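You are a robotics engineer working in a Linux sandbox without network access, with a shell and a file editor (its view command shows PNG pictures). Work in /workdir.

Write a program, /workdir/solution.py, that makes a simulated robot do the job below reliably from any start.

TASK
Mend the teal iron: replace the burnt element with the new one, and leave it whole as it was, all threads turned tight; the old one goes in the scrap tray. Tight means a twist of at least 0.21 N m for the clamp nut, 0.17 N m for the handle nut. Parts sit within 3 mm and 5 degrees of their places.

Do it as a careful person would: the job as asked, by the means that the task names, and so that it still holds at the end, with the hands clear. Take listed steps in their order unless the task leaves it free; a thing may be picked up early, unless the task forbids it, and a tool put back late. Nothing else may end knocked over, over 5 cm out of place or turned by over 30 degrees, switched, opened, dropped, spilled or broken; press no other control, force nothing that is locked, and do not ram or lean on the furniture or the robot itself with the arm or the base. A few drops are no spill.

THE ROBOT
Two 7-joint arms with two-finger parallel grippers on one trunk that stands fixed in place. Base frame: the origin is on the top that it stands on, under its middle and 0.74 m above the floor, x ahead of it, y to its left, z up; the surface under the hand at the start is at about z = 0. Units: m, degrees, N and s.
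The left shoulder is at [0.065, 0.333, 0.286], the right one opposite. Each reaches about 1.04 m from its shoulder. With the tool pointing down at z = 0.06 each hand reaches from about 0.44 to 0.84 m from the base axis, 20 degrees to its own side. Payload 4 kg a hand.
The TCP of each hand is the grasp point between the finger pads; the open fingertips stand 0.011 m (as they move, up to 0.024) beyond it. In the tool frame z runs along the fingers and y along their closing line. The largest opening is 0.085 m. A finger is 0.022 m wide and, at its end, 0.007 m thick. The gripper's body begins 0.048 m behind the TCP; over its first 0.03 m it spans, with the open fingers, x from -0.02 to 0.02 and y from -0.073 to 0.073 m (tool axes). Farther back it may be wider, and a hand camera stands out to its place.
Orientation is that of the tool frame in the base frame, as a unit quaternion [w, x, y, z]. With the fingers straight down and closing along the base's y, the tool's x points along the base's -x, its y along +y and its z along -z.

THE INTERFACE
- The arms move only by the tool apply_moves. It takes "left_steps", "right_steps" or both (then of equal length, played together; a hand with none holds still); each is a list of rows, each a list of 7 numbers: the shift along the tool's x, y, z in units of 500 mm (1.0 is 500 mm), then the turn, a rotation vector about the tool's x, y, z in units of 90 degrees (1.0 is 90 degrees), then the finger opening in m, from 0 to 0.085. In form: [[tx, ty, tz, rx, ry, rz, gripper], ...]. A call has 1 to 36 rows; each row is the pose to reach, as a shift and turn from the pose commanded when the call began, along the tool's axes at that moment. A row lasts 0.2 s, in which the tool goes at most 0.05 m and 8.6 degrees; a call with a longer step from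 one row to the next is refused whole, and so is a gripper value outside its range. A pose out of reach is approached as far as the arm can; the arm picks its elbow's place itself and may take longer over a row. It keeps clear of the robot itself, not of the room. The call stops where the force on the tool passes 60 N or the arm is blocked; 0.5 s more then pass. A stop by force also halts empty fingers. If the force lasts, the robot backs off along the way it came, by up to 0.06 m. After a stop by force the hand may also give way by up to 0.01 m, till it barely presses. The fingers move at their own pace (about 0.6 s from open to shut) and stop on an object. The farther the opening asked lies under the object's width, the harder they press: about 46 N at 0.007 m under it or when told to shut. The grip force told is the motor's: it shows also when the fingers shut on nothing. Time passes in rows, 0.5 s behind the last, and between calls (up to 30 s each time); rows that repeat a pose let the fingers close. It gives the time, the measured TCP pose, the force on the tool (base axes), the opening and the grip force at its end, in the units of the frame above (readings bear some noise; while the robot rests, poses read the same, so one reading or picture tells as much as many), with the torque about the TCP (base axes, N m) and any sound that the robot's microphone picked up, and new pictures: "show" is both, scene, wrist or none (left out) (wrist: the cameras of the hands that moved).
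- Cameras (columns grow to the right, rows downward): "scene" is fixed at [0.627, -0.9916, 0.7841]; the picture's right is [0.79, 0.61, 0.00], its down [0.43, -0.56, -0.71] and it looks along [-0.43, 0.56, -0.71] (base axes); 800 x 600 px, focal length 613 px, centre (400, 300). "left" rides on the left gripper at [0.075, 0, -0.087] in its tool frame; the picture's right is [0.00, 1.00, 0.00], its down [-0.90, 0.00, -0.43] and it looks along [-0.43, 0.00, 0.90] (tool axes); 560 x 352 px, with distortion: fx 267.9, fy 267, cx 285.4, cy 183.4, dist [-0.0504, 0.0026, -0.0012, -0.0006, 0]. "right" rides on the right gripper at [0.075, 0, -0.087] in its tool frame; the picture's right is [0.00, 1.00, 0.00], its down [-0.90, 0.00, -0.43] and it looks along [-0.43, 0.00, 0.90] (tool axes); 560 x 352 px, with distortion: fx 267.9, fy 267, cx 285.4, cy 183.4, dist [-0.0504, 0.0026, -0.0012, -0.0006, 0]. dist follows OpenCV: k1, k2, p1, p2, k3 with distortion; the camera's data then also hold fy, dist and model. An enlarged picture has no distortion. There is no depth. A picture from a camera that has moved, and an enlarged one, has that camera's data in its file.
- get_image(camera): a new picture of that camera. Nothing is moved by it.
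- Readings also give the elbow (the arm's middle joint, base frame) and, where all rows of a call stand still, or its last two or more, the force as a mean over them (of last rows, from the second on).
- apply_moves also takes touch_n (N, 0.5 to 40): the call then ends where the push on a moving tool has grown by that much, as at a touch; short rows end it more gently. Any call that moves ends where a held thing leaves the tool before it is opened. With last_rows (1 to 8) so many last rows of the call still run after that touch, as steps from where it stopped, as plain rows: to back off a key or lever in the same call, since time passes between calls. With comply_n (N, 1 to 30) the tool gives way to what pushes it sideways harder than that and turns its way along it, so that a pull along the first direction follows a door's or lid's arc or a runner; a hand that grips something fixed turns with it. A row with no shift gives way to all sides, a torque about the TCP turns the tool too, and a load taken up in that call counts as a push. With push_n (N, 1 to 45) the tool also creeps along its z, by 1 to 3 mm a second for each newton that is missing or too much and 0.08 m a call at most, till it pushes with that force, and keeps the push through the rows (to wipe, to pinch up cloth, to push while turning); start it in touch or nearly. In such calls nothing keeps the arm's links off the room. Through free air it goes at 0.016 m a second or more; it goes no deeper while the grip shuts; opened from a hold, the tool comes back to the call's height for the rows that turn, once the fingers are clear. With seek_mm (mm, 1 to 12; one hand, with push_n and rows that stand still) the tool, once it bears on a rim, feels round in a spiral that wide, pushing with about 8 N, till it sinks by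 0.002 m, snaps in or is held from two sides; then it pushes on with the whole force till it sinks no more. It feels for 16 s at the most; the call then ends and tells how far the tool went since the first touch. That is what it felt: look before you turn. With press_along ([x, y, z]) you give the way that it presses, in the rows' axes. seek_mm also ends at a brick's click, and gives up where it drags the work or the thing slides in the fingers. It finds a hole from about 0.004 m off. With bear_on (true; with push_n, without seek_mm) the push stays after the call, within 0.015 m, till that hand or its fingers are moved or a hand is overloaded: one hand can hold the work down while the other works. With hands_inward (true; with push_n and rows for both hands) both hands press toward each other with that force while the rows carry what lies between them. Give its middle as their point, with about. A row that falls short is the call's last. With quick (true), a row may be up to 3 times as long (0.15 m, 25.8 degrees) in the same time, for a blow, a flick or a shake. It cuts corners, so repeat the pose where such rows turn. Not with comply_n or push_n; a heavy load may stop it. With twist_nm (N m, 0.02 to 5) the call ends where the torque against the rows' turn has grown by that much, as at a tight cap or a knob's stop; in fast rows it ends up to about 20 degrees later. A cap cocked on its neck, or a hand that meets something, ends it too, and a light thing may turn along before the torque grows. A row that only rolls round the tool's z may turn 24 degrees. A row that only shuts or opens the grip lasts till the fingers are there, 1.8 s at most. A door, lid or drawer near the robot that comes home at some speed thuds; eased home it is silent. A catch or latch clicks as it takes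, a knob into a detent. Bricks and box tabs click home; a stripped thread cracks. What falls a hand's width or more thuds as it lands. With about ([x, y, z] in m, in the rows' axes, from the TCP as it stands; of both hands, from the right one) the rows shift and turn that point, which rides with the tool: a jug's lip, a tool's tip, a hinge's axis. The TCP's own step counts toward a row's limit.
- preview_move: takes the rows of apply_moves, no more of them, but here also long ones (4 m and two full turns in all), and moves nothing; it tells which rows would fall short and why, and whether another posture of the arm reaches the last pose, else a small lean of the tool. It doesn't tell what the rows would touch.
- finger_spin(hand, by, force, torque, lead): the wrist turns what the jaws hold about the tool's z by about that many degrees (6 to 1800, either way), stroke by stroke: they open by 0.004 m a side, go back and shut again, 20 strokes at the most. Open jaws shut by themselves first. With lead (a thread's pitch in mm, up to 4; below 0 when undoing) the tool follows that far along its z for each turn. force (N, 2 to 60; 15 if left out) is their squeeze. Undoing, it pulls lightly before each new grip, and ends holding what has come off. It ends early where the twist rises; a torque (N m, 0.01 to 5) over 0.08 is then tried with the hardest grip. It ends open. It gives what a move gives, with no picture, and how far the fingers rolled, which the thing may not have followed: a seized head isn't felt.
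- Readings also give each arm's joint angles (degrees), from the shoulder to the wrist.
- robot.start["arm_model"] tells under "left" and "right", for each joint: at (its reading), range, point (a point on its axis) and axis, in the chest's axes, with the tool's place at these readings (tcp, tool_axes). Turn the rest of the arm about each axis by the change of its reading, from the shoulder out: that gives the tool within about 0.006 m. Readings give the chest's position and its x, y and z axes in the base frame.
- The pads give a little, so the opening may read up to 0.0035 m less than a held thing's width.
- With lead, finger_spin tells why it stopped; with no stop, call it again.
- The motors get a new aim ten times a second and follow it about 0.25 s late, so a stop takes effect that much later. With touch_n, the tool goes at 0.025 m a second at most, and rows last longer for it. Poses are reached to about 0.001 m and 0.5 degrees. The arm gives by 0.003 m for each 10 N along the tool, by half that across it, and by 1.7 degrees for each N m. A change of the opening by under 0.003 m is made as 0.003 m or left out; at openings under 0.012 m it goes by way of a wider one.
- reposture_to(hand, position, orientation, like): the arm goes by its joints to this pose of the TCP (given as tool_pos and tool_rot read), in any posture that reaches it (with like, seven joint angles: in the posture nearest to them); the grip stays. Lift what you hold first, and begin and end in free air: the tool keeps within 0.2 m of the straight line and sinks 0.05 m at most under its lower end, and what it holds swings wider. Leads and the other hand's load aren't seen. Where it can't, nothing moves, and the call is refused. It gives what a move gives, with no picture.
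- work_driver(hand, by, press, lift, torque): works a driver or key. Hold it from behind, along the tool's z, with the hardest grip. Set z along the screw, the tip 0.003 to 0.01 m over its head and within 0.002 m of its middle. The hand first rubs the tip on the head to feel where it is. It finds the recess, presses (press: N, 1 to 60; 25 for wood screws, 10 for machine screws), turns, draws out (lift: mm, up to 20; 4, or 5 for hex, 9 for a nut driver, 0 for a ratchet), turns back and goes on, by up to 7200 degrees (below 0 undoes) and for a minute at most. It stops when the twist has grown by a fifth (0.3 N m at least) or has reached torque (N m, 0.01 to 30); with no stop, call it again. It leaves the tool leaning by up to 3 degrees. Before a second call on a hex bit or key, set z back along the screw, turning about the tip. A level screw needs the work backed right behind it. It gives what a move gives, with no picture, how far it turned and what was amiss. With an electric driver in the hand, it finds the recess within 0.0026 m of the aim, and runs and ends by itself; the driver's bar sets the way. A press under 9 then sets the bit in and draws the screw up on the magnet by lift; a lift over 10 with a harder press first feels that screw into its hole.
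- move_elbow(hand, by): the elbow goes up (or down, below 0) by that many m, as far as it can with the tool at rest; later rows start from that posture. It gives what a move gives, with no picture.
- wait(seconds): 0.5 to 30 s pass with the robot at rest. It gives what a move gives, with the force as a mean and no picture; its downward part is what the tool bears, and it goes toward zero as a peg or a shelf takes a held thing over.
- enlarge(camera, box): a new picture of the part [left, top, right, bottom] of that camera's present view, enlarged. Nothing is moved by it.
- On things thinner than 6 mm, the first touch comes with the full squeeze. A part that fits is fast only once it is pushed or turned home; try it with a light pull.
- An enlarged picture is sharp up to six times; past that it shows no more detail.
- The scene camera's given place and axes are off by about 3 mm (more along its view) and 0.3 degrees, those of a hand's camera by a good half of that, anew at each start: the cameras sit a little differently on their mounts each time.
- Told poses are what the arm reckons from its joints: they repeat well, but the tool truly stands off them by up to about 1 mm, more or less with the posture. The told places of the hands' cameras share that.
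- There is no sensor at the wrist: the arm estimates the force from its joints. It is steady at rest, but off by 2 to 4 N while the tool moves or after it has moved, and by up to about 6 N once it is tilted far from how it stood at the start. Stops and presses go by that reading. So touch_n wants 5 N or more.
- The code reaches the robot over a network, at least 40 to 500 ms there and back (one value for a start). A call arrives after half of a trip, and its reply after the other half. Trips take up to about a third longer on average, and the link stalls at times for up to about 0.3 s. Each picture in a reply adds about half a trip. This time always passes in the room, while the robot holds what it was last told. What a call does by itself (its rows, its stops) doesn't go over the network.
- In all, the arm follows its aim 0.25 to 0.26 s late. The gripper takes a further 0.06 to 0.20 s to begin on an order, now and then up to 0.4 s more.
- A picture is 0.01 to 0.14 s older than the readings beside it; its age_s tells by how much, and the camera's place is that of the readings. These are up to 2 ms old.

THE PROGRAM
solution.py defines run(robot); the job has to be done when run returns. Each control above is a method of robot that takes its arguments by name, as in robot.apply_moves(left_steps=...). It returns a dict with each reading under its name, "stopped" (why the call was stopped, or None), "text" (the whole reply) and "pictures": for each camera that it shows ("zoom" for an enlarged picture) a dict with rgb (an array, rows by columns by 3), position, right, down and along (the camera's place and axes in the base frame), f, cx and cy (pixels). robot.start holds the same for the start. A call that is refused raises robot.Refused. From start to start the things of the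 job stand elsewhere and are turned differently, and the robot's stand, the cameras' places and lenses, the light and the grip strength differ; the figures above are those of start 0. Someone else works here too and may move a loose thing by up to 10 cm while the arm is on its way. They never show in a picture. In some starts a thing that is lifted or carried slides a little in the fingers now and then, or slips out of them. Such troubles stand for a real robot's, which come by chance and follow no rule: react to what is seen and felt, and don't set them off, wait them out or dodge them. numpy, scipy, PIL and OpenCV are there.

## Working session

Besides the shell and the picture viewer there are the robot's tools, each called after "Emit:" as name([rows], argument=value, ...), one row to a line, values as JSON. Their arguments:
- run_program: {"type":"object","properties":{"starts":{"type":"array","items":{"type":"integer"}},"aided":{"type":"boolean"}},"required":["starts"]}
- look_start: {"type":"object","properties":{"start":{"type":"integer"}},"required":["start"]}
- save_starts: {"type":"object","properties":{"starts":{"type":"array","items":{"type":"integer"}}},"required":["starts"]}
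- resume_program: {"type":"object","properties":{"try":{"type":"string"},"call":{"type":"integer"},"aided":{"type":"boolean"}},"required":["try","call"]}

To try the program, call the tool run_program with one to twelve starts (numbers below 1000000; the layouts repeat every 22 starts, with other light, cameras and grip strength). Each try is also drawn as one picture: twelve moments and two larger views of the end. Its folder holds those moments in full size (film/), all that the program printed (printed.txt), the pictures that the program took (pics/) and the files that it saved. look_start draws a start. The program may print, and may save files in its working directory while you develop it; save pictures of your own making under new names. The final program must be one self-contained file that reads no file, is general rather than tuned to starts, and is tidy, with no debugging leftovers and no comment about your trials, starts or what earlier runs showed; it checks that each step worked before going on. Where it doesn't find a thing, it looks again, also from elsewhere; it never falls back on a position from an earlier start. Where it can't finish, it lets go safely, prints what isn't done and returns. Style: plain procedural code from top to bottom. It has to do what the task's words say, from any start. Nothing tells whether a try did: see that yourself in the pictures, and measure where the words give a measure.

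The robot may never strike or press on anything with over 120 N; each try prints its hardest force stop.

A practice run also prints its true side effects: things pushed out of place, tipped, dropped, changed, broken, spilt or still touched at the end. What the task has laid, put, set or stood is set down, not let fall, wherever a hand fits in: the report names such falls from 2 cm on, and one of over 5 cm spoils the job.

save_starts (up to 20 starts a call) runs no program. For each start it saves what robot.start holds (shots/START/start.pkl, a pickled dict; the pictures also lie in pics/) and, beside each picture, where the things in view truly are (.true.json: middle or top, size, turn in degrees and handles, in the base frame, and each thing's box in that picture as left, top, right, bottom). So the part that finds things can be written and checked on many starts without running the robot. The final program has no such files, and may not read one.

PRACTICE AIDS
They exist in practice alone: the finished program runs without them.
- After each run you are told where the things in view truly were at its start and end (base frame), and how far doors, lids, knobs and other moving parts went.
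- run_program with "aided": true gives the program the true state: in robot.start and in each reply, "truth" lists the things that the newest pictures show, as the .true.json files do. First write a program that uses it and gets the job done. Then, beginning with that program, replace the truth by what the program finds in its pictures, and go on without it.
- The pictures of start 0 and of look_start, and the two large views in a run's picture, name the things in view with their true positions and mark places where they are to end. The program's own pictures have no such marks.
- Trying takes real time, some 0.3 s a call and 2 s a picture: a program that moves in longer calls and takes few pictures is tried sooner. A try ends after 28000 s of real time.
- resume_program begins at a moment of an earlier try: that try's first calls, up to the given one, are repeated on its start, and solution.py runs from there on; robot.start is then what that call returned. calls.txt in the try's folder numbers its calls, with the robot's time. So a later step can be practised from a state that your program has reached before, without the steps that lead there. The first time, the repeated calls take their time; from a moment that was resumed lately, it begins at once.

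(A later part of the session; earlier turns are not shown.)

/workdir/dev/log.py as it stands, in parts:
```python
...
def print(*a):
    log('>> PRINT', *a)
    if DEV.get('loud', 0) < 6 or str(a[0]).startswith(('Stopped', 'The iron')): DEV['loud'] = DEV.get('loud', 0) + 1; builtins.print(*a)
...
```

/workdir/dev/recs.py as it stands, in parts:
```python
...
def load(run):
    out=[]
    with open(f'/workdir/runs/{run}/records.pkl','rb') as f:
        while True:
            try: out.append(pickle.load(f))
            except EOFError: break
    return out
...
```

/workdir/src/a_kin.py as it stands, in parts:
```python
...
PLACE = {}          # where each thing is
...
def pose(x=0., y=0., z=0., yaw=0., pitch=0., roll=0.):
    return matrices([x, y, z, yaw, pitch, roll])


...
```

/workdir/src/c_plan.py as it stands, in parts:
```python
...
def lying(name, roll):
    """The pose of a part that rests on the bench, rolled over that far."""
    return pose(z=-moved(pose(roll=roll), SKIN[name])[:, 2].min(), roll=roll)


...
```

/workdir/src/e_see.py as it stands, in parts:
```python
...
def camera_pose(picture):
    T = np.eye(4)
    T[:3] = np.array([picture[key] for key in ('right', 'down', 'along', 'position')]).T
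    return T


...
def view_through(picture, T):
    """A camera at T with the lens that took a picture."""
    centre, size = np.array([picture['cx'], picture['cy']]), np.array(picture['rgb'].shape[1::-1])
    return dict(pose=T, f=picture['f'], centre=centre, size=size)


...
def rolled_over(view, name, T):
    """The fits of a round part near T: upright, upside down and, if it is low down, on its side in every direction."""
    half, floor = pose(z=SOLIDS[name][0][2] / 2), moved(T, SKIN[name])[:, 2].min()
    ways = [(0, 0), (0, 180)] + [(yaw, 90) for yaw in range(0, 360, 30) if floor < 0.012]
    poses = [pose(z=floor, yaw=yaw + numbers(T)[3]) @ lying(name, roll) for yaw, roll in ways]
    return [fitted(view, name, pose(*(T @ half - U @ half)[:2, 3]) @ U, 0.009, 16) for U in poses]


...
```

```bash
cd /workdir; python3 - <<'EOF'
import cv2, numpy as np, glob, json
fs=sorted(glob.glob('runs/061_start185/pics/*_zoom.png'))
nums=[int(f.split('/')[-1][:3]) for f in fs]
print([n for n in nums if 600<n<760])
EOF
grep -h "handle nut" runs/*/printed.txt | head -2; grep -l "did not close on the .* nut" runs/*/log.txt | tr '\n' ' '
```

```text
[601, 604, 625, 630, 637, 647, 650, 665, 717, 720, 730, 731, 732, 733, 736, 737, 740, 741, 744, 745, 748, 759]
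[{'name': 'new element', 'centre': [0.363, -0.026, 0.012], 'size': [0.175, 0.081, 0.023], 'yaw': -77.0, 'tilt': 0, 'foot_top_z': [0.0, 0.023]}, {'name': 'iron hood', 'centre': [0.487, -0.274, 0.039], 'size': [0.22, 0.109, 0.046], 'yaw': 135.0, 'tilt': 0, 'foot_top_z': [0.016, 0.062]}, {'name': 'iron handle', 'centre': [0.489, -0.277, 0.091], 'size': [0.148, 0.029, 0.058], 'yaw': 135.0, 'tilt': 0, 'foot_top_z': [0.062, 0.12]}, {'name': 'heat knob', 'centre': [0.489, -0.277, 0.069], 'size': [0.036, 0.036, 0.014], 'yaw': 135.0, 'tilt': 0, 'foot_top_z': [0.062, 0.076]}, {'name': 'handle nut', 'centre': [0.53, -0.317, 0.127], 'size': [0.025, 0.025, 0.014], 'yaw': 135.0, 'tilt': 0, 'foot_top_z': [0.12, 0.134]}, {'name': 'handle nut', 'centre': [0.449, -0.237, 0.127], 'size': [0.025, 0.025, 0.014], 'yaw': 135.0, 'tilt': 0, 'foot_top_z': [0.12, 0.134]}, {'name': 'scrap tray', 'top': [0.682, -0.426, 0.004], 'size': [0.109, 0.209], 'yaw': 145.0}, {'name': 'leaflet', 'centre': [0.383, -0.53, 0.133], 'size': [0.42, 0.193, 0.265], 'yaw': 144.0, 'tilt': 0, 'foot_top_z': [0.0, 0.265]}, {'name': 'soleplate', 'centre': [0.481, -0.269, 0.07], 'size': [0.209, 0.112, 0.124], 'yaw': 135.0, 'tilt': 0, 'foot_top_z': [0.008, 0.132]}, {'name': 'blue reel', 'centre': [0.262, 0.092, 0.021], 'size': [0.032, 0.032, 0.042], 'yaw': -45.0, 'tilt': 0, 'foot_top_z': [0.0, 0.042]}, {'name': 'scrap tray', 'centre': [0.682, -0.426, 0.011], 'size': [0.115, 0.215, 0.022], 'yaw': 145.0, 'tilt': 0, 'foot_top_z': [0.0, 0.022]}, {'name': 'reel pin', 'centre': [0.205, -0.056, 0.044], 'size': [0.016, 0.016, 0.076], 'yaw': -45.0, 'tilt': 0, 'foot_top_z': [0.006, 0.082]}, {'name': 'grip pillar', 'centre': [0.707, -0.608, 0.023], 'size': [0.022, 0.022, 0.045], 'yaw': -45.0, 'tilt': 0, 'foot_top_z': [0.0, 0.045]}, {'name':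 'yellow reel', 'centre': [0.209, 0.039, 0.021], 'size': [0.032, 0.032, 0.042], 'yaw': -45.0, 'tilt': 0, 'foot_top_z': [0.0, 0.042]}, {'name': 'wooden grip', 'centre': [0.672, -0.693, 0.012], 'size': [0.146, 0.028, 0.024], 'yaw': 135.0, 'tilt': 0, 'foot_top_z': [0.0, 0.024]}, {'name': 'reel pin', 'centre': [0.17, -0.021, 0.044], 'size': [0.016, 0.016, 0.076], 'yaw': -45.0, 'tilt': 0, 'foot_top_z': [0.006, 0.082]}]
   truth {'name': 'handle nut', 'centre': [0.53, -0.317, 0.127], 'size': [0.025, 0.025, 0.014], 'yaw': -45.0, 'tilt': 0, 'foot_top_z': [0.12, 0.134]}
runs/037_start18/log.txt runs/041_start51/log.txt runs/041_start54/log.txt runs/042_start58/log.txt runs/053_start145/log.txt runs/057_start142/log.txt 
```

```bash
cd /workdir; for d in runs/058_* runs/060_* runs/061_*; do echo $d $(date -u -r $d/solution.py +%T) $(date -u -r $d/pics/000_scene.png +%T) $(date -u -r $d/calls.txt +%T) $(date -u -r $d/film.png +%T) $(tail -n1 $d/calls.txt); done; python3 - <<'EOF'
import cv2, numpy as np, glob
a=[cv2.imread('runs/061_start185/pics/%d_zoom.png'%n) for n in (665,839,934)]
h=max(i.shape[0] for i in a)
cv2.imwrite('/tmp/n185.png',np.hstack([cv2.copyMakeBorder(i,0,h-i.shape[0],0,4,0) for i in a]))
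EOF
```

```text
runs/058_start154 07:05:16 00:00:00 00:00:00 00:00:00 924 2552.1 s reposture_to
runs/058_start157 07:05:27 00:00:00 00:00:00 00:00:00 680 2212.5 s reposture_to
runs/058_start163 07:05:16 00:00:00 00:00:00 00:00:00 27 77.2 s reposture_to
runs/058_start166 07:05:16 00:00:00 00:00:00 00:00:00 728 2380.0 s reposture_to
runs/058_start172 07:05:16 00:00:00 00:00:00 00:00:00 641 2103.3 s reposture_to
runs/060_start163 08:12:12 00:00:00 00:00:00 00:00:00 64 209.6 s enlarge
runs/060_start200 08:12:42 00:00:00 00:00:00 00:00:00 48 134.8 s enlarge
runs/060_start204 08:12:14 00:00:00 00:00:00 00:00:00 50 122.6 s enlarge
runs/060_start206 08:12:14 00:00:00 00:00:00 00:00:00 80 277.9 s enlarge
runs/060_start207 08:12:13 00:00:00 00:00:00 00:00:00 56 167.6 s enlarge
runs/060_start208 08:12:48 00:00:00 00:00:00 00:00:00 70 207.7 s enlarge
runs/060_start210 08:12:43 00:00:00 00:00:00 00:00:00 43 114.9 s enlarge
runs/060_start213 08:12:30 00:00:00 00:00:00 00:00:00 53 138.4 s enlarge
runs/060_start214 08:12:29 00:00:00 00:00:00 00:00:00 75 215.7 s enlarge
runs/060_start216 08:12:46 00:00:00 00:00:00 00:00:00 47 144.6 s enlarge
runs/060_start217 08:12:30 00:00:00 00:00:00 00:00:00 43 113.1 s enlarge
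runs/060_start218 08:12:28 00:00:00 00:00:00 00:00:00 43 115.2 s enlarge
runs/061_start165 08:21:22 00:00:00 00:00:00 00:00:00 659 2407.2 s reposture_to
runs/061_start167 08:21:05 00:00:00 00:00:00 00:00:00 900 2693.4 s reposture_to
runs/061_start170 08:21:03 00:00:00 00:00:00 00:00:00 836 2536.2 s reposture_to
runs/061_start173 08:21:06 00:00:00 00:00:00 00:00:00 742 2306.7 s reposture_to
runs/061_start175 08:21:22 00:00:00 00:00:00 00:00:00 651 2317.7 s reposture_to
runs/061_start185 08:21:06 00:00:00 00:00:00 00:00:00 876 2459.8 s apply_moves
```

View /tmp/n185.png

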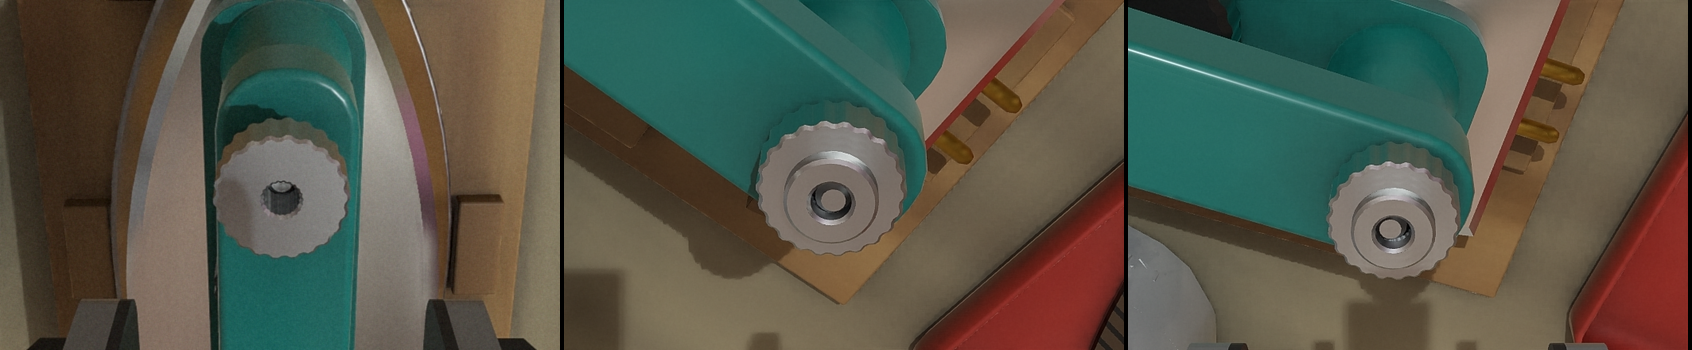

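```bash
cd /workdir; sed -n 1,215p src/e_see.py
```

```text
# ---------------------------------------------------------------- seeing

def camera_pose(picture):
    T = np.eye(4)
    T[:3] = np.array([picture[key] for key in ('right', 'down', 'along', 'position')]).T
    return T


def pixels(view, points):
    local = moved(np.linalg.inv(view['pose']), points)
    return local[..., :2] / np.maximum(local[..., 2:], 0.01) * view['f'] + view['centre']


def view_through(picture, T):
    """A camera at T with the lens that took a picture."""
    centre, size = np.array([picture['cx'], picture['cy']]), np.array(picture['rgb'].shape[1::-1])
    return dict(pose=T, f=picture['f'], centre=centre, size=size)


def snapshot(camera, points=None, margin=0.02):
    """An enlarged, and so undistorted, picture of the points, or of all that the camera sees."""
    first = NOW['robot'].start['pictures'][camera]
    view = view_through(first, tool(camera) @ ARM[camera]['mount'] if camera in HANDS else camera_pose(first))
    size = view['size']
    low, high = np.zeros(2), size
    if points is not None:
        seen = pixels(view, (points[:, None] + margin * np.r_[np.eye(3), -np.eye(3)]).reshape(-1, 3))
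        low, high = np.clip(seen.min(0), 0, size), np.clip(seen.max(0), 0, size)
    half = size / 2 * max(((high - low) / size).max(), 1 / 6)
    middle = np.clip((low + high) / 2, half, size - half)
    box = np.r_[middle - half, middle + half].round().astype(int).tolist()
    picture = command('enlarge', camera=camera, box=box)['pictures']['zoom']
    T = camera_pose(picture)
    if camera in HANDS:
        T[:3, 3] += tool(camera)[:3, :3] @ ARM[camera]['shift']
    return dict(view_through(picture, T), camera=camera, rgb=picture['rgb'], screens=screens())


def screens():
    """What may hide an edge from a camera: the hands and the parts, each with its pose, prisms and margin."""
    found = [(name, T, LOOKS[name][0], 0.0008) for name, T in PLACE.items() if name in SEAT or name == 'sole']
    for hand in HANDS:
        prisms = [(slab(a[0], b[0], (b[1] - a[1]) / 2, v=(a[1] + b[1]) / 2)[::10], a[2], b[2])
                  for a, b in hand_boxes(NOW[hand + '_gripper_width'])[:7]]
        found.append((hand, tool(hand), prisms, 0.0005))
    return found


def rim(outline, z, step=0.0025):
    """An edge round an outline, as rows of a point and the edge's direction there."""
    points, directions = spaced(outline, step)
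    return np.c_[at_height(points, z), at_height(directions, 0)]


def hole(radius, u, z, v=0.):
    return rim(disc(radius, u, v), z, 0.0012)


def line(a, b, step=0.0025):
    way = np.subtract(b, a)
    points = np.linspace(a, b, int(np.linalg.norm(way) / step) + 3)[1:-1]
    return np.c_[points, np.tile(way / np.linalg.norm(way), (len(points), 1))]


def walls(outline):
    """The outward normals of an outline's sides, and the corners at which they begin."""
    sides = np.roll(outline, -1, 0) - outline
    real = np.linalg.norm(sides, axis=1) > 1e-6
    return sides[real, ::-1] * [1, -1] / np.linalg.norm(sides[real], axis=1)[:, None], outline[real]


def shaded(eye, points, prisms, margin):
    """Which points lie behind any of the prisms, grown by the margin, as seen from the eye."""
    behind = np.zeros(len(points), bool)
    for outline, bottom, top in prisms:
        normals, starts = walls(outline)
        levels = np.r_[(normals * starts).sum(1), -bottom, top] + margin
        normals = np.r_[at_height(normals, 0), [[0, 0, -1], [0, 0, 1]]]
        a, b = normals @ eye - levels, points @ normals.T - levels
        crossing = a / (a - b + 1e-12)
        enters = np.where(a > 0, np.where(b < 0, crossing, 2), 0).max(1)
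        behind |= enters < np.where((a <= 0) & (b > 0), crossing, 1).min(1)
    return behind


def edges(name, eye):
    """The edges of a thing that an eye sees, all in the thing's own frame."""
    prisms, marks = LOOKS[name]
    found = list(marks)
    for outline, bottom, top in prisms:
        normals, starts = walls(outline)
        facing = ((eye[:2] - starts) * normals).sum(1) > 0
        found += [line([*corner, bottom], [*corner, top]) for corner in starts[facing != np.roll(facing, 1)]]
    found = np.concatenate(found)
    return found[~shaded(eye, found[:, :3], prisms, -0.0002)]


def edges_in(view, name, T):
    """The edges of a thing at T that are in the picture and behind nothing else."""
    eye = view['pose'][None, :3, 3]
    found = edges(name, moved(np.linalg.inv(T), eye)[0])
    points = moved(T, found[:, :3])
    at = pixels(view, points)
    shown = ((at > 3) & (at < view['size'] - 4)).all(1)
    for other, frame, prisms, margin in view['screens']:
        if other != name and (name in SKIN or other in HANDS):
            back = np.linalg.inv(frame)
            shown[shown] = ~shaded(moved(back, eye)[0], moved(back, points[shown]), prisms, margin)
    return found[shown]


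def slopes(view, blur):
    """For each pixel, how strong an edge passes there and its doubled angle's cosine and sine times that."""
    blur = 2 ** (round(2 * np.log2(np.clip(blur, 0.7, 8))) / 2)
    if blur not in view:
        image = cv2.GaussianBlur(np.sqrt(view['rgb'].astype(np.float32) / 255 + 0.02), (0, 0), blur)
        x, y = (cv2.Sobel(image, -1, *way) * (blur * 0.31) for way in ((1, 0), (0, 1)))
        view[blur] = np.stack([x * x + y * y, x * x - y * y, 2 * x * y], -1).mean(2)
    return view[blur]


def drawn(view, found, T):
    """Where edges show in a picture for each pose T, and their normals there."""
    at = pixels(view, moved(T, found[:, :3]))
    along = pixels(view, moved(T, found[:, :3] + 0.001 * found[:, 3:])) - at
    return at, along[..., ::-1] * [1, -1] / (np.linalg.norm(along, axis=-1, keepdims=True) + 1e-9)


def across(field, at, normal):
    """The strength of the picture's edges at those pixels, and how much of it lies across the normals."""
    at = at.astype(np.float32).reshape(-1, *at.shape[-2:])
    total, cosine, sine = np.moveaxis(cv2.remap(field, at, None, cv2.INTER_LINEAR), -1, 0)
    return total, cosine * (normal[..., 0] ** 2 - normal[..., 1] ** 2) + sine * 2 * normal[..., 0] * normal[..., 1]


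def pixel_size(view, T):
    return np.linalg.norm(T[:3, 3] - view['pose'][:3, 3]) / view['f']


def support(view, found, T, blur):
    """For each pose T, the sum of how well the picture bears out each edge point: 1 at best, 0 by chance."""
    field = slopes(view, blur / pixel_size(view, T[len(T) // 2]))
    sums = []
    for some in np.array_split(T, len(T) // 2000 + 1):
        total, agreeing = across(field, *drawn(view, found, some))
        sums.append((agreeing / (total + FAINT ** 2)).sum(1))
    return np.concatenate(sums)


def refine(views, name, T, spread, reach, frame=None):
    """Draw a thing's pose onto the edges that lie within reach; spread tells how freely, along the frame's axes."""
    frame = pose(*T[:3, 3]) if frame is None else frame
    back, change = np.linalg.inv(frame) @ T, np.zeros(6)
    for reach in np.geomspace(reach, 0.0005, 7):
        poses = frame @ matrices((change + 0.01 * np.eye(7, 6, -1)) * spread) @ back
        rows, wants = [np.eye(6)], [-change]
        for view in views:
            found = edges_in(view, name, poses[0])
            if len(found):
                size = pixel_size(view, poses[0])
                at, normal = drawn(view, found, poses)
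                width = max(reach / size, 1.5)
                offsets = np.linspace(-1.5 * width, 1.5 * width, 41)
                field = slopes(view, max(width / 4, 0.00015 / size))
                agreeing = across(field, at[0] + offsets[:, None, None] * normal[0], normal[0])[1]
                strength = np.sqrt(np.maximum(agreeing, 0))
                peak = (strength >= np.roll(strength, 1, 0)) & (strength >= np.roll(strength, -1, 0))
                worth = (peak * strength / (strength + FAINT) * np.exp(-(offsets[:, None] / width) ** 2))[1:-1]
                weight = worth.max(0) * size / max(0.0005, size)
                rows.append(weight[:, None] * ((at[1:] - at[0]) * normal[0]).sum(2).T / 0.01)
                wants.append(weight * offsets[1:-1][worth.argmax(0)])
        change += np.linalg.lstsq(np.concatenate(rows), np.concatenate(wants), rcond=None)[0]
    return frame @ matrices(change * spread) @ back


def merit(views, name, T):
    """How well the pictures bear out a thing at T; the less of it they show, the less that can be."""
    found = [edges_in(view, name, T) for view in views]
    total = sum(support(view, some, T[None], 0.0003)[0] for view, some in zip(views, found) if len(some))
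    return total / (sum(map(len, found)) + sum(map(len, LOOKS[name][1])) / 20)


def looks(prisms, *marks):
    """A thing's prisms and its edges: their rims, and the marks."""
    return prisms, [rim(outline, z) for outline, bottom, top in prisms for z in (bottom, top)] + list(marks)


def stacked(*names):
    """The looks of parts as they sit on the iron."""
    prisms, marks = [], []
    for name in names:
        shift = SEAT[name][:3, 3] if name in SEAT else np.zeros(3)
        prisms += [(outline + shift[:2], bottom + shift[2], top + shift[2]) for outline, bottom, top in LOOKS[name][0]]
        marks += [mark + np.r_[shift, 0, 0, 0] for mark in LOOKS[name][1]]
    return prisms, marks


# How freely a fit moves a thing that lies on the level, hangs level, lies askew or has slid in the fingers.
LEVEL = np.array([0.003, 0.003, 0, 2, 0, 0])
HANGING = np.array([0.003, 0.003, 0.002, 2, 0, 0])
ASKEW = np.array([0.005, 0.005, 0.005, 5, 5, 5])
SLID = np.array([0.002, 0.001, 0.002, 1, 2, 0.5])
FAINT = 0.025       # the contrast at which an edge counts half
BAR = slab(-0.074, 0.074, 0.0144, 0.0125)
NUT_LOOKS = looks([(disc(0.01195), 0.004, 0.014), (disc(0.0073), 0, 0.003)], hole(0.0037, 0, 0.014), hole(0.003, 0, 0))
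ELEMENT_LOOKS = looks(ELEMENT, hole(0.0038, -STUD, 0.003), hole(0.0038, STUD, 0.003), hole(0.00485, 0, 0.003),
                      hole(0.0028, -0.0765, 0.023, 0.01), hole(0.0028, -0.0765, 0.023, -0.01))
LOOKS = {
    'rear nut': NUT_LOOKS, 'front nut': NUT_LOOKS, 'burnt element': ELEMENT_LOOKS, 'new element': ELEMENT_LOOKS,
    'handle': ([(BAR, 0.04, 0.0572)] + [(disc(0.0128, u), 0.004, 0.04) for u in (-STUD, STUD)]
               + [(disc(0.0158, u), 0, 0.003) for u in (-STUD, STUD)],
               [rim(BAR, 0.04), rim(BAR, 0.0572)] + [hole(0.00445, u, z) for u in (-STUD, STUD) for z in (0, 0.058)]
               + [rim(disc(0.0158, u), 0.0005, 0.0018) for u in (-STUD, STUD)]),
    'knob': looks([(disc(0.0177), 0, 0.014)], hole(0.0035, 0, 0)),
```

```bash
cd /workdir; for p in $(ls runs | cut -c1-3 | sort -u | tail -n 28); do n=$(ls -d runs/${p}_* | wc -l); d=$(ls -d runs/${p}_* | head -1); [ -f $d/solution.py ] && echo $p $n $(date -u -r $d/solution.py "+%d %T"); done; sed -n 63,135p src/b_model.py; cat dev/offline.py | head -50
```

```text
033 12 28 06:15:21
035 4 28 08:12:05
036 4 28 08:17:19
037 6 28 09:18:23
038 5 28 10:44:03
039 2 28 12:12:35
040 1 28 13:46:30
041 8 28 14:35:57
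042 8 28 16:15:53
043 1 28 17:37:38
044 1 28 18:17:18
045 1 28 18:31:31
046 1 28 19:15:04
047 3 28 21:23:46
048 5 28 23:10:24
049 7 29 00:20:10
050 1 29 01:25:02
051 1 29 02:00:13
052 1 29 03:04:28
053 6 29 03:12:09
054 1 29 04:20:24
055 1 29 05:36:44
056 1 29 05:45:12
057 4 29 05:55:01
058 5 29 07:05:16
059 1 29 08:10:07
060 12 29 08:12:12
061 6 29 08:21:22

# The bench, from the jig that is fixed to it: its front edge, and as boxes (from, to, front, back, height)
# the neighbours' work, and the wall with their leaflets.
BENCH_EDGE = -0.18
KITS = [(0.335, 0.52, 0.025, 0.065, 0.014), (0.354, 0.52, 0.042, 0.048, 0.082), (0.405, 0.52, -0.12, 0, 0.042),
        (-0.5, -0.365, -0.13, 0.1, 0.075), (-0.5, -0.348, 0.1, 0.185, 0.025), (-0.5, -0.43, 0.185, 0.28, 0.025)]
BACKDROP = [(-0.8, 1.0, 0.5, 0.5, 0.9), (0.47, 0.9, 0.26, 0.45, 0.26), (-0.8, -0.4, 0.24, 0.45, 0.26),
            (-0.8, -0.52, -0.12, 0.16, 0.14), (0.54, 0.9, -0.12, 0.2, 0.07)]


def spaced(outline, step):
    """Points at even steps round an outline, and its direction there."""
    loop = np.r_[outline, outline[:1]]
    way = np.r_[0, np.cumsum(np.linalg.norm(np.diff(loop, axis=0), axis=1) + 1e-9)]
    count = max(8, int(way[-1] / step))
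    at = (np.arange(count) + 0.5) * way[-1] / count
    before, after = (np.c_[np.interp(at + d, way, loop[:, 0]), np.interp(at + d, way, loop[:, 1])]
                     for d in (-2e-4, 2e-4))
    return (before + after) / 2, (after - before) / np.linalg.norm(after - before, axis=1)[:, None]


def filling(outline, step, inset=0.):
    """A grid of points inside an outline."""
    low, high = outline.min(0), outline.max(0)
    axes = [np.linspace(a, b, int((b - a) / step) + 3)[1:-1] for a, b in zip(low, high)]
    contour = (outline * 1000).astype(np.float32)
    return np.array([p for p in itertools.product(*axes)
                     if cv2.pointPolygonTest(contour, (p[0] * 1000, p[1] * 1000), True) >= inset * 1000]).reshape(-1, 2)


def at_height(points, z):
    return np.c_[points, np.full(len(points), z)]


def skin(solids, step=0.008):
    """Points on the walls and tops of prisms."""
    points = []
    for outline, bottom, top in solids:
        rim = spaced(outline, step)[0]
        points += [at_height(rim, z) for z in np.linspace(top, bottom, int((top - bottom) / step) + 2)]
        points.append(at_height(filling(outline, step), top))
    return np.concatenate(points)


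SKIN = {name: skin(solids) for name, solids in SOLIDS.items()}
SKIN['tray'] = np.concatenate([at_height(spaced(SOLIDS['tray'][0][0], 0.006)[0], z) for z in (0.008, 0.015, 0.022)])
SKIN['leaflet'] = np.linspace(np.linspace(*LEAFLET[:2], 29), np.linspace(*LEAFLET[:1:-1], 29), 21).reshape(-1, 3)
SKIN['kits'] = skin([(slab(a, b, (d - c) / 2, v=(c + d) / 2), 0, h) for a, b, c, d, h in KITS], 0.014)
SKIN['backdrop'] = skin([(slab(a, b, (d - c) / 2, v=(c + d) / 2), 0, h) for a, b, c, d, h in BACKDROP], 0.055)
MARGIN = {'sole': 0.001, 'jig': 0.001, 'leaflet': 0.012, 'kits': 0.008, 'backdrop': 0.035}
TRUNK = skin([(disc(0.052), 0, 0.06), (slab(-0.1, 0.095, 0.03), 0.06, 0.11),
              (slab(-0.07, 0.025, 0.02), 0.11, 0.9)], 0.02)


def finger_end(opening):
    """How far the fingertips stand beyond the TCP."""
    return np.sqrt(0.05715 ** 2 - (opening / 2 - 0.0049) ** 2) - 0.0325


def hand_boxes(opening):
    """The hand as boxes in the tool frame: the fingers first, then the body and the camera."""
    y, end, knuckle = opening / 2, finger_end(opening), 0.063 + 0.13 * opening
    finger = np.array([[[-0.011, y, end - 0.02], [0.011, y + 0.0075, end]],
                       [[-0.011, y, end - 0.04], [0.011, y + 0.02, end - 0.02]],
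                       [[-0.019, y - 0.005, -0.048], [0.019, y + 0.032, end - 0.04]]])
    body = [[[-0.02, -knuckle, -0.095], [0.02, knuckle, -0.048]], [[-0.037, -0.03, -0.14], [0.037, 0.03, -0.097]],
            [[-0.054, -0.017, -0.116], [-0.033, 0.017, -0.08]], [[0.063, -0.017, -0.111], [0.096, 0.017, -0.079]],
            [[0.03, -0.012, -0.125], [0.07, 0.012, -0.1]], [[0.03, -0.047, -0.16], [0.075, 0.047, -0.137]]]
    return np.sort(np.r_[finger, finger * [1, -1, 1], body], axis=1)


def part_boxes(name):
    """A part as boxes in its own frame, a few along each prism, with some room to spare."""
exec(open('/workdir/dev/st.py').read())
from omap import ST
def setup(k,rng=None):
    s=pickle.load(open(f'/workdir/shots/{k}/start.pkl','rb')); NOW.clear(); NOW.update(s); NOW['jitter']=0; NOW.update(backward=False,care=1,troubles=0,until=np.inf); PLACE.clear(); SPOT.clear(); WANTED.clear(); FITTED.clear()
    T={}
    for kk in [k]+[j for j in range(100,120) if j%22==k]:
      for c in ('scene','left','right'):
        for t in json.load(open(f'/workdir/shots/{kk}/pics/000_{c}.true.json'))['things']:
            if t['name']=='leaflet' and np.linalg.norm(np.array(t['centre'][:2])-ST[k][0])>0.45: continue
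            T[t['name']]=t
    nz=lambda s=0.001:pose(*rng.normal(0,s,2),0,rng.normal(0,300*s)) if rng else np.eye(4)
    PLACE['jig']=PLACE['sole']=PLACE['kits']=PLACE['backdrop']=pose(*ST[k][0],0,ST[k][1])@nz()
    for n in list(SEAT)[:-1]: PLACE[n]=PLACE['sole']@SEAT[n]; FITTED.add(n)
    t=T['new element']; PLACE['new element']=pose(*t['centre'][:2],0,t['yaw'])@pose(-0.002)@nz()
    t=T.get('scrap tray',dict(top=(PLACE['jig']@pose(-0.22,0.0))[:3,3],yaw=ST[k][1])); PLACE['tray']=pose(*t.get('top',t.get('centre'))[:2],0,t['yaw']+90)@nz()
    t=T.get('leaflet'); PLACE['leaflet']=(PLACE['jig']@pose(-0.03,0.33) if t is None else pose(*t['centre'][:2],0,t['yaw']))@nz(0.004)
    for h in HANDS:
        ARM[h]=read_arm(s,h); ARM[h].update(opening=WIDE,hold=None,told=numbers(forward(h,joints(h)[None])[0][0]))
    for h in HANDS: ARM[h]['rest']=rest_posture(h)
    for h in HANDS: put(h,ARM[h]['rest'])
def put(h,q): NOW[h+'_joint angles']=np.degrees(q); ARM[h]['told']=numbers(forward(h,q[None])[0][0])
def swing(h,q,*a): put(h,q)
def glide(h,keys,*a,opening=None,**k):
    q=joints(h)[None]
    for T in matrices(divided(np.array([[ARM[h]['told'],*keys]]))[0]): q=inverse(h,T[None],q,3)[0]
    NOW[h+'_joint angles']=np.degrees(q[0]); ARM[h]['told']=np.array(keys[-1])
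    if opening is not None: ARM[h]['opening']=opening
def free_pose(name,T):
    P=moved(T,SKIN[name]); Q=np.concatenate([moved(U,SKIN[n]) for n,U in PLACE.items() if n!=name]+[TRUNK,moved(PLACE['tray'],at_height(filling(SOLIDS['tray'][0][0],0.01),0))]+[at_height(filling(disc(0.05,*column(h)[0,:2]),0.01),0) for h in HANDS])
    return cKDTree(Q[Q[:,2]<0.07,:2]).query(P[:,:2])[0].min()>0.008 and moved(np.linalg.inv(PLACE['jig']),P)[:,1].min()>BENCH_EDGE
TROUBLE=dict(move=0,tumble=0)
def attempt(name,r):
    h=r['hand']
    if over_iron(name,r['goal']): begin(dict(r,posture=r['last'],keys=r['keys'][6:]),GRIP[name][3])
    if 'helper' in r:
        p=r['helper']; begin(p,p['opening']); glide(p['hand'],p['keys'][1:]); begin(r,GRIP[name][3],False); glide(h,r['keys'][1:3]); glide(p['hand'],p['keys'][::-1]); rest(p['hand']); out.append(f'<hold {p["hand"][0]}>')
    else: begin(r,GRIP[name][3])
    if name not in FITTED and RNG.random()<TROUBLE['move'] and upright(PLACE[name]) and not any('MOVED' in o for o in out):
        for _ in range(200):
            a,d=RNG.uniform(0,6.3),RNG.uniform(0.05,0.1); T=pose(d*np.cos(a),d*np.sin(a),-PLACE[name][2,3])@PLACE[name]@pose(yaw=RNG.uniform(-20,20))
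            if free_pose(name,T): PLACE[name]=T; out.append(f'MOVED {name}{loc(T)}'); return
    if name=='handle' and name not in FITTED and RNG.random()<TROUBLE['tumble'] and not any('TUMBLE' in o for o in out):
        for _ in range(200):
            roll=RNG.choice([90,-90]*4+[180]); T=PLACE[name]@pose(*RNG.normal(0,0.02,2),0,RNG.normal(0,15))@lying(name,roll)
            if free_pose(name,T): PLACE[name]=T; out.append(f'TUMBLE {roll}{loc(T)}'); return
    if name in ROUND and upright(PLACE[name]) and RNG.random()<TROUBLE['tumble']/6 and not any('ROLLED' in o for o in out):
        for _ in range(200):
            roll=RNG.choice([90,180,0]); f=RNG.random(); p=(1-f)*PLACE[name][:2,3]+f*r['goal'][:2,3]+RNG.normal(0,0.04,2); T=pose(*p,0,RNG.uniform(0,360))@lying(name,roll)
            if free_pose(name,T) and (np.linalg.inv(PLACE['leaflet'])@T)[1,3]<-0.11: PLACE[name]=T; FITTED.discard(name); out.append(f'ROLLED {name} {roll}{loc(T)}'); return
    glide(h,r['keys'][1+2*('helper' in r):]); PLACE[name]=r['goal']; (FITTED.add if over_iron(name,r['goal']) else FITTED.discard)(name); name in FITTED and SPOT.pop(name,0)
```

```bash
cd /workdir; sed -n 215,272p src/e_see.py; grep -n "def lying" -A12 src/*.py; cat > /tmp/e185.py <<'EOF'
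import glob, json
exec(''.join(open(f).read() for f in sorted(glob.glob('/workdir/src/[a-f]*.py'))))
np.set_printoptions(precision=3, suppress=True, linewidth=200)
def view(n):
    d=json.load(open('/workdir/runs/061_start185/pics/%d_zoom.json'%n)); d['rgb']=cv2.imread('/workdir/runs/061_start185/pics/%d_zoom.png'%n)[...,::-1].copy()
    return dict(view_through(d,camera_pose(d)),camera='left',rgb=d['rgb'],screens=[])
def ground(v,px,z):
    r=v['pose'][:3,:3]@np.r_[(np.array(px)-v['centre'])/v['f'],1]; o=v['pose'][:3,3]; return o+r*(z-o[2])/r[2]
name='rear nut'
PLACE['sole']=PLACE['jig']=pose(0.2,-0.342,0,90)
if __name__=='__main__':
  for n,px,z in ((787,(155,92),.012),(792,(176,105),.012),(796,(155,91),.012),(799,(153,112),.012),(802,(135,110),.012),(813,(156,50),.007),(820,(148,120),.007)):
    v=view(n); s=v['size'][0]/320; p=ground(v,np.array(px)*s,z)
    T=pose(*p[:2],0,90)@lying(name,90 if z>.01 else 0); T=pose(*(p-(T@pose(z=.007))[:3,3])[:2])@T
    fits=rolled_over(v,name,T)
    print(n,p,np.round([f[0] for f in fits],2), 'axis',max(fits,key=lambda f:f[0])[1][:3,2])
EOF
python3 /tmp/e185.py
```

```text
    'knob': looks([(disc(0.0177), 0, 0.014)], hole(0.0035, 0, 0)),
    'hood': ([(SOLIDS['hood'][0][0], 0, 0.002), (boat(-0.088, 0.104, 0.05), 0.002, 0.028), SOLIDS['hood'][1]],
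             [rim(SOLIDS['hood'][0][0], 0.001, 0.005), *(rim(SOLIDS['hood'][1][0], z) for z in (0.046, 0.034)),
              hole(0.0043, -STUD, 0.046), hole(0.0043, STUD, 0.046), hole(0.0054, 0, 0.046)]),
    'clamp nut': looks([(disc(0.01347), 0.005, 0.013), (disc(0.0088), 0, 0.003)],
                       hole(0.0049, 0, 0.013), hole(0.004, 0, 0)),
    'plate': looks(SOLIDS['plate'], hole(0.0041, -STUD, 0.011), hole(0.0041, STUD, 0.011), hole(0.0051, 0, 0.011)),
    'sole': ([SOLIDS['sole'][0], (disc(0.0025), 0.016, SPINDLE_TOP), *SOLIDS['sole'][2:]],
             [rim(boat(-0.0935, 0.1152, 0.0557), 0.016), rim(disc(0.0018), SPINDLE_TOP, 0.0007),
              rim(disc(0.00185, -STUD), STUD_TOP, 0.0005), rim(disc(0.00185, STUD), STUD_TOP, 0.0005)]),
    'jig': looks([(slab(-0.1215, 0.13, 0.08), 0, 0.008)]),
    'tray': looks([(slab(-0.107, 0.107, 0.057, 0.012), 0, 0.022)]),
    'leaflet': ([], [line(a, b, 0.006) for a, b in zip(LEAFLET, np.roll(LEAFLET, 1, 0))]),
}
LOOKS['nuts'] = stacked('rear nut', 'front nut')
LOOKS['iron'] = stacked('jig', 'hood', 'handle', 'rear nut', 'front nut')


def on_end(name, T):
    """Whether a part is round and stands on one end, so that it looks the same however it is turned."""
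    return name in ROUND and abs(T[2, 2]) > 0.85


def around(name, T, reach, turn, step):
    """A grid of a thing's poses, shifted and turned from T in the level."""
    spans = (reach, step), (0 if on_end(name, T) else turn, step * (4000 if name in ROUND else 800))
    shifts, yaws = (np.arange(-(span // by), span // by + 1) * by for span, by in spans)
    poses = np.tile(matrices(np.outer(yaws, [0, 0, 0, 1, 0, 0])) @ T, (len(shifts), len(shifts), 1, 1, 1))
    poses[..., :3, 3] = T[:3, 3] + np.stack(np.meshgrid(shifts, shifts, [0]), -1)
    return poses.reshape(-1, 4, 4)


def likeliest(view, found, poses, blur, count, gap=0.):
    """A few of the poses, all well apart, that a picture bears out best; the worst are sifted out on few edges."""
    at = pixels(view, poses[:, :3, 3])
    poses = poses[((at > -0.2 * view['size']) & (at < 1.2 * view['size'])).all(1)]
    for points, kept in ((24, 6000), (150, 400)):
        if len(poses) and len(found):
            poses = poses[np.argsort(-support(view, found[::len(found) // points + 1], poses, blur))[:kept]]
    best = []
    for T in poses:
        if len(best) < count and all(apart(T, other) > max(4 * blur, gap) for other in best):
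            best.append(T)
    return best


def best_fit(views, name, poses):
    return max(((merit(views, name, T), T) for T in poses), key=lambda fit: fit[0], default=(0, None))


def fitted(view, name, T, reach=0.006, turn=4, spread=LEVEL):
    """The pose near T that fits a picture best, and how well."""
    step = max(reach / 6, 0.0005)
    starts = likeliest(view, edges_in(view, name, T), around(name, T, reach, turn, step), step / 2, 2)
    spread = spread * [1, 1, 1, 0 if on_end(name, T) else 4 if name in ROUND else 1, 1, 1]
    return best_fit([view], name, [refine([view], name, start, spread, 2 * step) for start in starts] or [T])


src/c_plan.py:330:def lying(name, roll):
src/c_plan.py-331-    """The pose of a part that rests on the bench, rolled over that far."""
src/c_plan.py-332-    return pose(z=-moved(pose(roll=roll), SKIN[name])[:, 2].min(), roll=roll)
src/c_plan.py-333-
src/c_plan.py-334-
src/c_plan.py-335-def free_spots(name, yaw_step=30, roll=0):
src/c_plan.py-336-    """Free places on the bench for a part, and what each costs."""
src/c_plan.py-337-    taken = [moved(T, SKIN[other]) for other, T in [*PLACE.items(), *SPOT.items()] if other != name and T[2, 3] < 0.04]
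src/c_plan.py-338-    taken += [moved(PLACE['tray'], at_height(filling(SOLIDS['tray'][0][0], 0.015), 0)), TRUNK, *AVOID]
src/c_plan.py-339-    taken += [at_height(filling(disc(0.056, *column(hand)[0, :2]), 0.015), 0) for hand in HANDS]
src/c_plan.py-340-    taken.append(moved(PLACE['leaflet'], at_height(filling(slab(-0.21, 0.21, 0.2, v=0.11), 0.02), 0)))
src/c_plan.py-341-    tree = cKDTree(np.concatenate(taken)[:, :2])
src/c_plan.py-342-    along, _, _, opening = GRIP[name]
787 [ 0.233 -0.204  0.012] [0.22 0.25 0.13 0.12 0.54 0.54 0.19 0.19 0.19 0.12 0.53 0.62 0.37 0.15] axis [-0.083 -0.997  0.   ]
792 [ 0.235 -0.204  0.012] [0.16 0.2  0.18 0.15 0.3  0.34 0.13 0.17 0.17 0.12 0.28 0.39 0.16 0.2 ] axis [-0.133 -0.991  0.   ]
796 [ 0.233 -0.204  0.012] [0.1  0.26 0.13 0.08 0.5  0.48 0.18 0.17 0.19 0.13 0.54 0.55 0.42 0.16] axis [-0.029 -1.     0.   ]
799 [ 0.234 -0.202  0.012] [0.25 0.32 0.15 0.09 0.35 0.43 0.12 0.21 0.23 0.21 0.47 0.46 0.22 0.19] axis [-0.174 -0.985  0.   ]
802 [ 0.234 -0.202  0.012] [0.27 0.27 0.17 0.1  0.33 0.42 0.12 0.23 0.23 0.11 0.37 0.47 0.2  0.16] axis [-0.158 -0.987  0.   ]
813 [ 0.211 -0.049  0.007] [0.47 0.54 0.3  0.14 0.23 0.22 0.24 0.24 0.2  0.22 0.23 0.24 0.25 0.23] axis [ 0. -0. -1.]
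820 [ 0.215 -0.05   0.007] [0.54 0.61 0.15 0.23 0.19 0.16 0.16 0.15 0.18 0.13 0.18 0.22 0.25 0.19] axis [ 0. -0. -1.]
```

```bash
cd /workdir; cat > /tmp/e185b.py <<'EOF'
exec(open('/tmp/e185.py').read().split("if __name__")[0])
for a in (799,802):
    R=view(813)['pose'][:3,:3]@view(a)['pose'][:3,:3].T
    print(a,'believed axis',R.T@[0,0,1], view(a)['pose'][:3,2], view(813)['pose'][:3,2])
EOF
python3 /tmp/e185b.py; grep -h "@@ examine" runs/0[4-6]*/log.txt | cut -c1-260 | head -40; grep -h -B3 "@@ examine" runs/0[4-6]*/log.txt | grep ways | head -60; grep -n "def pinching" -A10 src/*.py
```

```text
799 believed axis [0.138 0.99  0.001] [-0.049 -0.33  -0.943] [ 0.155  0.929 -0.334]
802 believed axis [0.161 0.987 0.   ] [-0.055 -0.33  -0.943] [ 0.155  0.929 -0.334]
@@ examine rear nut #18 8s None scores [0.49, 0.27, 0.16, 0.21, 0.16, 0.21, 0.35, 0.16, 0.25, 0.28, 0.17, 0.17] [   0.5075   -0.0997    0.0123 -162.2832    0.       90.    ] moved 0.6 err [-0.6  2.  -0.7] yaw 0.0 tilt 90
@@ examine clamp nut #32 9s None scores [0.44, 0.17, 0.09, 0.1, 0.13, 0.28, 0.47, 0.2, 0.13, 0.13, 0.11, 0.16] [  0.1881  -0.2152   0.014  135.3207   0.      90.    ] moved 1.4 err [-0.3  1.4 -0. ] yaw 0.0 tilt 90
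@@ examine knob #42 8s None scores [0.57, 0.17, 0.16, 0.18, 0.12, 0.1, 0.49, 0.16, 0.22, 0.22, 0.12, 0.16] [   0.4042   -0.1477    0.018  -164.7666    0.       90.    ] moved 0.7 err [ 0.3  1.1 -0. ] yaw 0.0 tilt 90
@@ examine rear nut #52 9s None scores [0.24, 0.27, 0.19, 0.18, 0.29, 0.22, 0.17, 0.15, 0.14, 0.19, 0.21, 0.22] [   0.3132   -0.0996    0.014    75.0637    0.     -180.    ] moved 1.3 
@@ examine clamp nut #67 9s None scores [0.47, 0.36, 0.08, 0.12, 0.1, 0.36, 0.43, 0.15, 0.16, 0.16, 0.1, 0.12] [  0.1833  -0.2179   0.014  120.6329   0.      90.    ] moved 0.9 
@@ examine clamp nut #77 8s None scores [0.15, 0.29, 0.18, 0.19, 0.21, 0.16, 0.26, 0.23, 0.21, 0.21, 0.22, 0.22] [   0.4261   -0.0855    0.013   135.0637    0.     -180.    ] moved 0.3 
@@ examine knob #88 7s None scores [0.18, 0.22, 0.22, 0.13, 0.22, 0.12, 0.18, 0.19, 0.2, 0.14, 0.13, 0.17] [   0.61     -0.594     0.014  -164.9363    0.     -180.    ] moved 1.8 
@@ examine rear nut #10 8s None scores [0.19, 0.25, 0.25, 0.26, 0.2, 0.2, 0.27, 0.23, 0.19, 0.2, 0.16, 0.15] [   0.3116   -0.1003    0.014     0.        0.     -180.    ] moved 0.4 err [-0.4  0.7  0. ] yaw 0.0 tilt 180
@@ examine clamp nut #32 8s None scores [0.14, 0.11, 0.1, 0.12, 0.11, 0.15, 0.13, 0.12, 0.19, 0.19, 0.2, 0.12] [  0.3938  -0.2967   0.022  132.8921   0.      90.    ] moved 102.0 err [245.6 -50.3  15. ] yaw 0.0 tilt 0
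@@ examine knob #42 8s None scores [0.13, 0.14, 0.17, 0.2, 0.15, 0.16, 0.12, 0.16, 0.22, 0.22, 0.28, 0.13] [   0.6107   -0.5945    0.014     0.        0.     -180.    ] moved 0.7 err [1.7 0.5 0. ] yaw 0.0 tilt 180
@@ examine rear nut #10 9s None scores [0.13, 0.25, 0.25, 0.2, 0.27, 0.19, 0.28, 0.17, 0.17, 0.19, 0.17, 0.18] [   0.3121   -0.1       0.014     0.        0.     -180.    ] moved 0.3 err [0.1 1.  0. ] yaw 0.0 tilt 180
@@ examine clamp nut #45 10s None scores [0.15, 0.22, 0.23, 0.15, 0.12, 0.14, 0.2, 0.23, 0.2, 0.17, 0.17, 0.17] [ 0.1524 -0.2403  0.      0.      0.      0.    ] moved 0.2 err [-0.6  1.7 -0.5] yaw 0.0 tilt 0
@@ examine knob #55 8s None scores [0.15, 0.15, 0.17, 0.17, 0.18, 0.14, 0.13, 0.18, 0.23, 0.23, 0.27, 0.14] [   0.6107   -0.5943    0.014     0.        0.     -180.    ] moved 0.7 err [1.7 0.7 0. ] yaw 0.0 tilt 180
@@ examine clamp nut #85 10s None scores [0.12, 0.17, 0.2, 0.21, 0.21, 0.18, 0.25, 0.18, 0.18, 0.19, 0.17, 0.2] [   0.2523   -0.2386    0.013     0.0468    0.     -180.    ] moved 0.8 err [ 0.3  0.4 -0.5] yaw 0.0 tilt 180
@@ examine rear nut #93 6s None scores [0.15, 0.19, 0.25, 0.17, 0.16, 0.18, 0.19, 0.17, 0.19, 0.19, 0.25, 0.25] [  0.6692  -0.3196   0.     134.9716   0.       0.    ] moved 1.3 err [-1.8 -1.6  0. ] yaw 0.0 tilt 0
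@@ examine rear nut #106 7s None scores [0.15, 0.23, 0.21, 0.18, 0.17, 0.19, 0.17, 0.16, 0.18, 0.21, 0.24, 0.26] [-0.1499 -0.7032  0.     90.158   0.      0.    ] moved 0.4 err [2.1 1.8 0. ] yaw 0.0 tilt 0
@@ examine rear nut #105 6s None scores [0.29, 0.17, 0.21, 0.18, 0.21, 0.16, 0.22, 0.2, 0.2, 0.2, 0.2, 0.22] [ 0.3064 -0.8442  0.     89.7928  0.      0.    ] moved 1.1 err [-1.6  0.8 -0. ] yaw 0.0 tilt 0
@@ examine knob #75 6s None scores [0.24, 0.2, 0.18, 0.19, 0.2, 0.25, 0.13, 0.19, 0.18, 0.21, 0.2, 0.17] [  0.4176  -0.0157   0.     134.5049   0.       0.    ] moved 0.7 err [ 0.6  0.3 -0. ] yaw 0.0 tilt 0
@@ examine front nut #96 8s None scores [0.07, 0.22, 0.2, 0.18, 0.19, 0.18, 0.22, 0.15, 0.18, 0.18, 0.18, 0.14] [ 0.2633 -0.5657  0.     90.0394  0.      0.    ] moved 0.7 err [0.3 1.3 0. ] yaw 0.0 tilt 0
   ways 18 [0.22, 0.25, 0.49, 0.27, 0.16, 0.21, 0.16, 0.21, 0.35, 0.16, 0.25, 0.28, 0.17, 0.17]
   ways 32 [0.19, 0.16, 0.44, 0.17, 0.09, 0.1, 0.13, 0.28, 0.47, 0.2, 0.13, 0.13, 0.11, 0.16]
   ways 42 [0.28, 0.26, 0.57, 0.17, 0.16, 0.18, 0.12, 0.1, 0.49, 0.16, 0.22, 0.22, 0.12, 0.16]
   ways 52 [0.6, 0.6, 0.24, 0.27, 0.19, 0.18, 0.29, 0.22, 0.17, 0.15, 0.14, 0.19, 0.21, 0.22]
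   ways 67 [0.24, 0.22, 0.47, 0.36, 0.08, 0.12, 0.1, 0.36, 0.43, 0.15, 0.16, 0.16, 0.1, 0.12]
   ways 77 [0.68, 0.67, 0.15, 0.29, 0.18, 0.19, 0.21, 0.16, 0.26, 0.23, 0.21, 0.21, 0.22, 0.22]
   ways 88 [0.64, 0.68, 0.18, 0.22, 0.22, 0.13, 0.22, 0.12, 0.18, 0.19, 0.2, 0.14, 0.13, 0.17]
   ways 10 [0.6, 0.6, 0.19, 0.25, 0.25, 0.26, 0.2, 0.2, 0.27, 0.23, 0.19, 0.2, 0.16, 0.15]
   ways 32 [0.14, 0.13, 0.14, 0.11, 0.1, 0.12, 0.11, 0.15, 0.13, 0.12, 0.19, 0.19, 0.2, 0.12]
   ways 42 [0.61, 0.65, 0.13, 0.14, 0.17, 0.2, 0.15, 0.16, 0.12, 0.16, 0.22, 0.22, 0.28, 0.13]
   ways 10 [0.55, 0.6, 0.13, 0.25, 0.25, 0.2, 0.27, 0.19, 0.28, 0.17, 0.17, 0.19, 0.17, 0.18]
   ways 45 [0.75, 0.44, 0.15, 0.22, 0.23, 0.15, 0.12, 0.14, 0.2, 0.23, 0.2, 0.17, 0.17, 0.17]
   ways 55 [0.59, 0.64, 0.15, 0.15, 0.17, 0.17, 0.18, 0.14, 0.13, 0.18, 0.23, 0.23, 0.27, 0.14]
   ways 85 [0.6, 0.65, 0.12, 0.17, 0.2, 0.21, 0.21, 0.18, 0.25, 0.18, 0.18, 0.19, 0.17, 0.2]
   ways 93 [0.63, 0.36, 0.15, 0.19, 0.25, 0.17, 0.16, 0.18, 0.19, 0.17, 0.19, 0.19, 0.25, 0.25]
   ways 106 [0.55, 0.36, 0.15, 0.23, 0.21, 0.18, 0.17, 0.19, 0.17, 0.16, 0.18, 0.21, 0.24, 0.26]
   ways 105 [0.64, 0.39, 0.29, 0.17, 0.21, 0.18, 0.21, 0.16, 0.22, 0.2, 0.2, 0.2, 0.2, 0.22]
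   ways 75 [0.72, 0.59, 0.24, 0.2, 0.18, 0.19, 0.2, 0.25, 0.13, 0.19, 0.18, 0.21, 0.2, 0.17]
   ways 96 [0.67, 0.43, 0.07, 0.22, 0.2, 0.18, 0.19, 0.18, 0.22, 0.15, 0.18, 0.18, 0.18, 0.14]
src/b_model.py:158:def pinching(name, along, spin, lean):
src/b_model.py-159-    """The tool's pose in a part's frame as it pinches it from the side, to stand it up again.
src/b_model.py-160-
src/b_model.py-161-    The handle is taken by a leg; on a round part the fingertips stay just off the bench, whichever way it lies."""
src/b_model.py-162-    if name == 'handle':
src/b_model.py-163-        return pose(along, 0, 0.017, spin, -lean, 180) @ pose(z=0.007 - finger_end(0.027))
src/b_model.py-164-    width, height = GRIP[name][2], SOLIDS[name][0][2]
src/b_model.py-165-    off_end, off_side = 0.002 + 0.011 * np.abs([np.sin(np.radians(lean)), np.cos(np.radians(lean))])
src/b_model.py-166-    return (pose(z=off_end if abs(lean) <= 90 else height - off_end, yaw=spin)
src/b_model.py-167-            @ pose(np.copysign(width / 2 - off_side, lean), pitch=-lean, roll=180) @ pose(z=-finger_end(width)))
```

```bash
cd /workdir; python3 - <<'EOF'
import cv2, numpy as np
a=[cv2.imread('runs/061_start185/pics/%d_zoom.png'%n) for n in (787,792,796,802,813,820)]
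cv2.imwrite('/tmp/n185.png',np.vstack([np.hstack([cv2.resize(i,(560,352)) for i in a[k:k+3]]) for k in (0,3)]))
EOF
```

```text
(no output)
```

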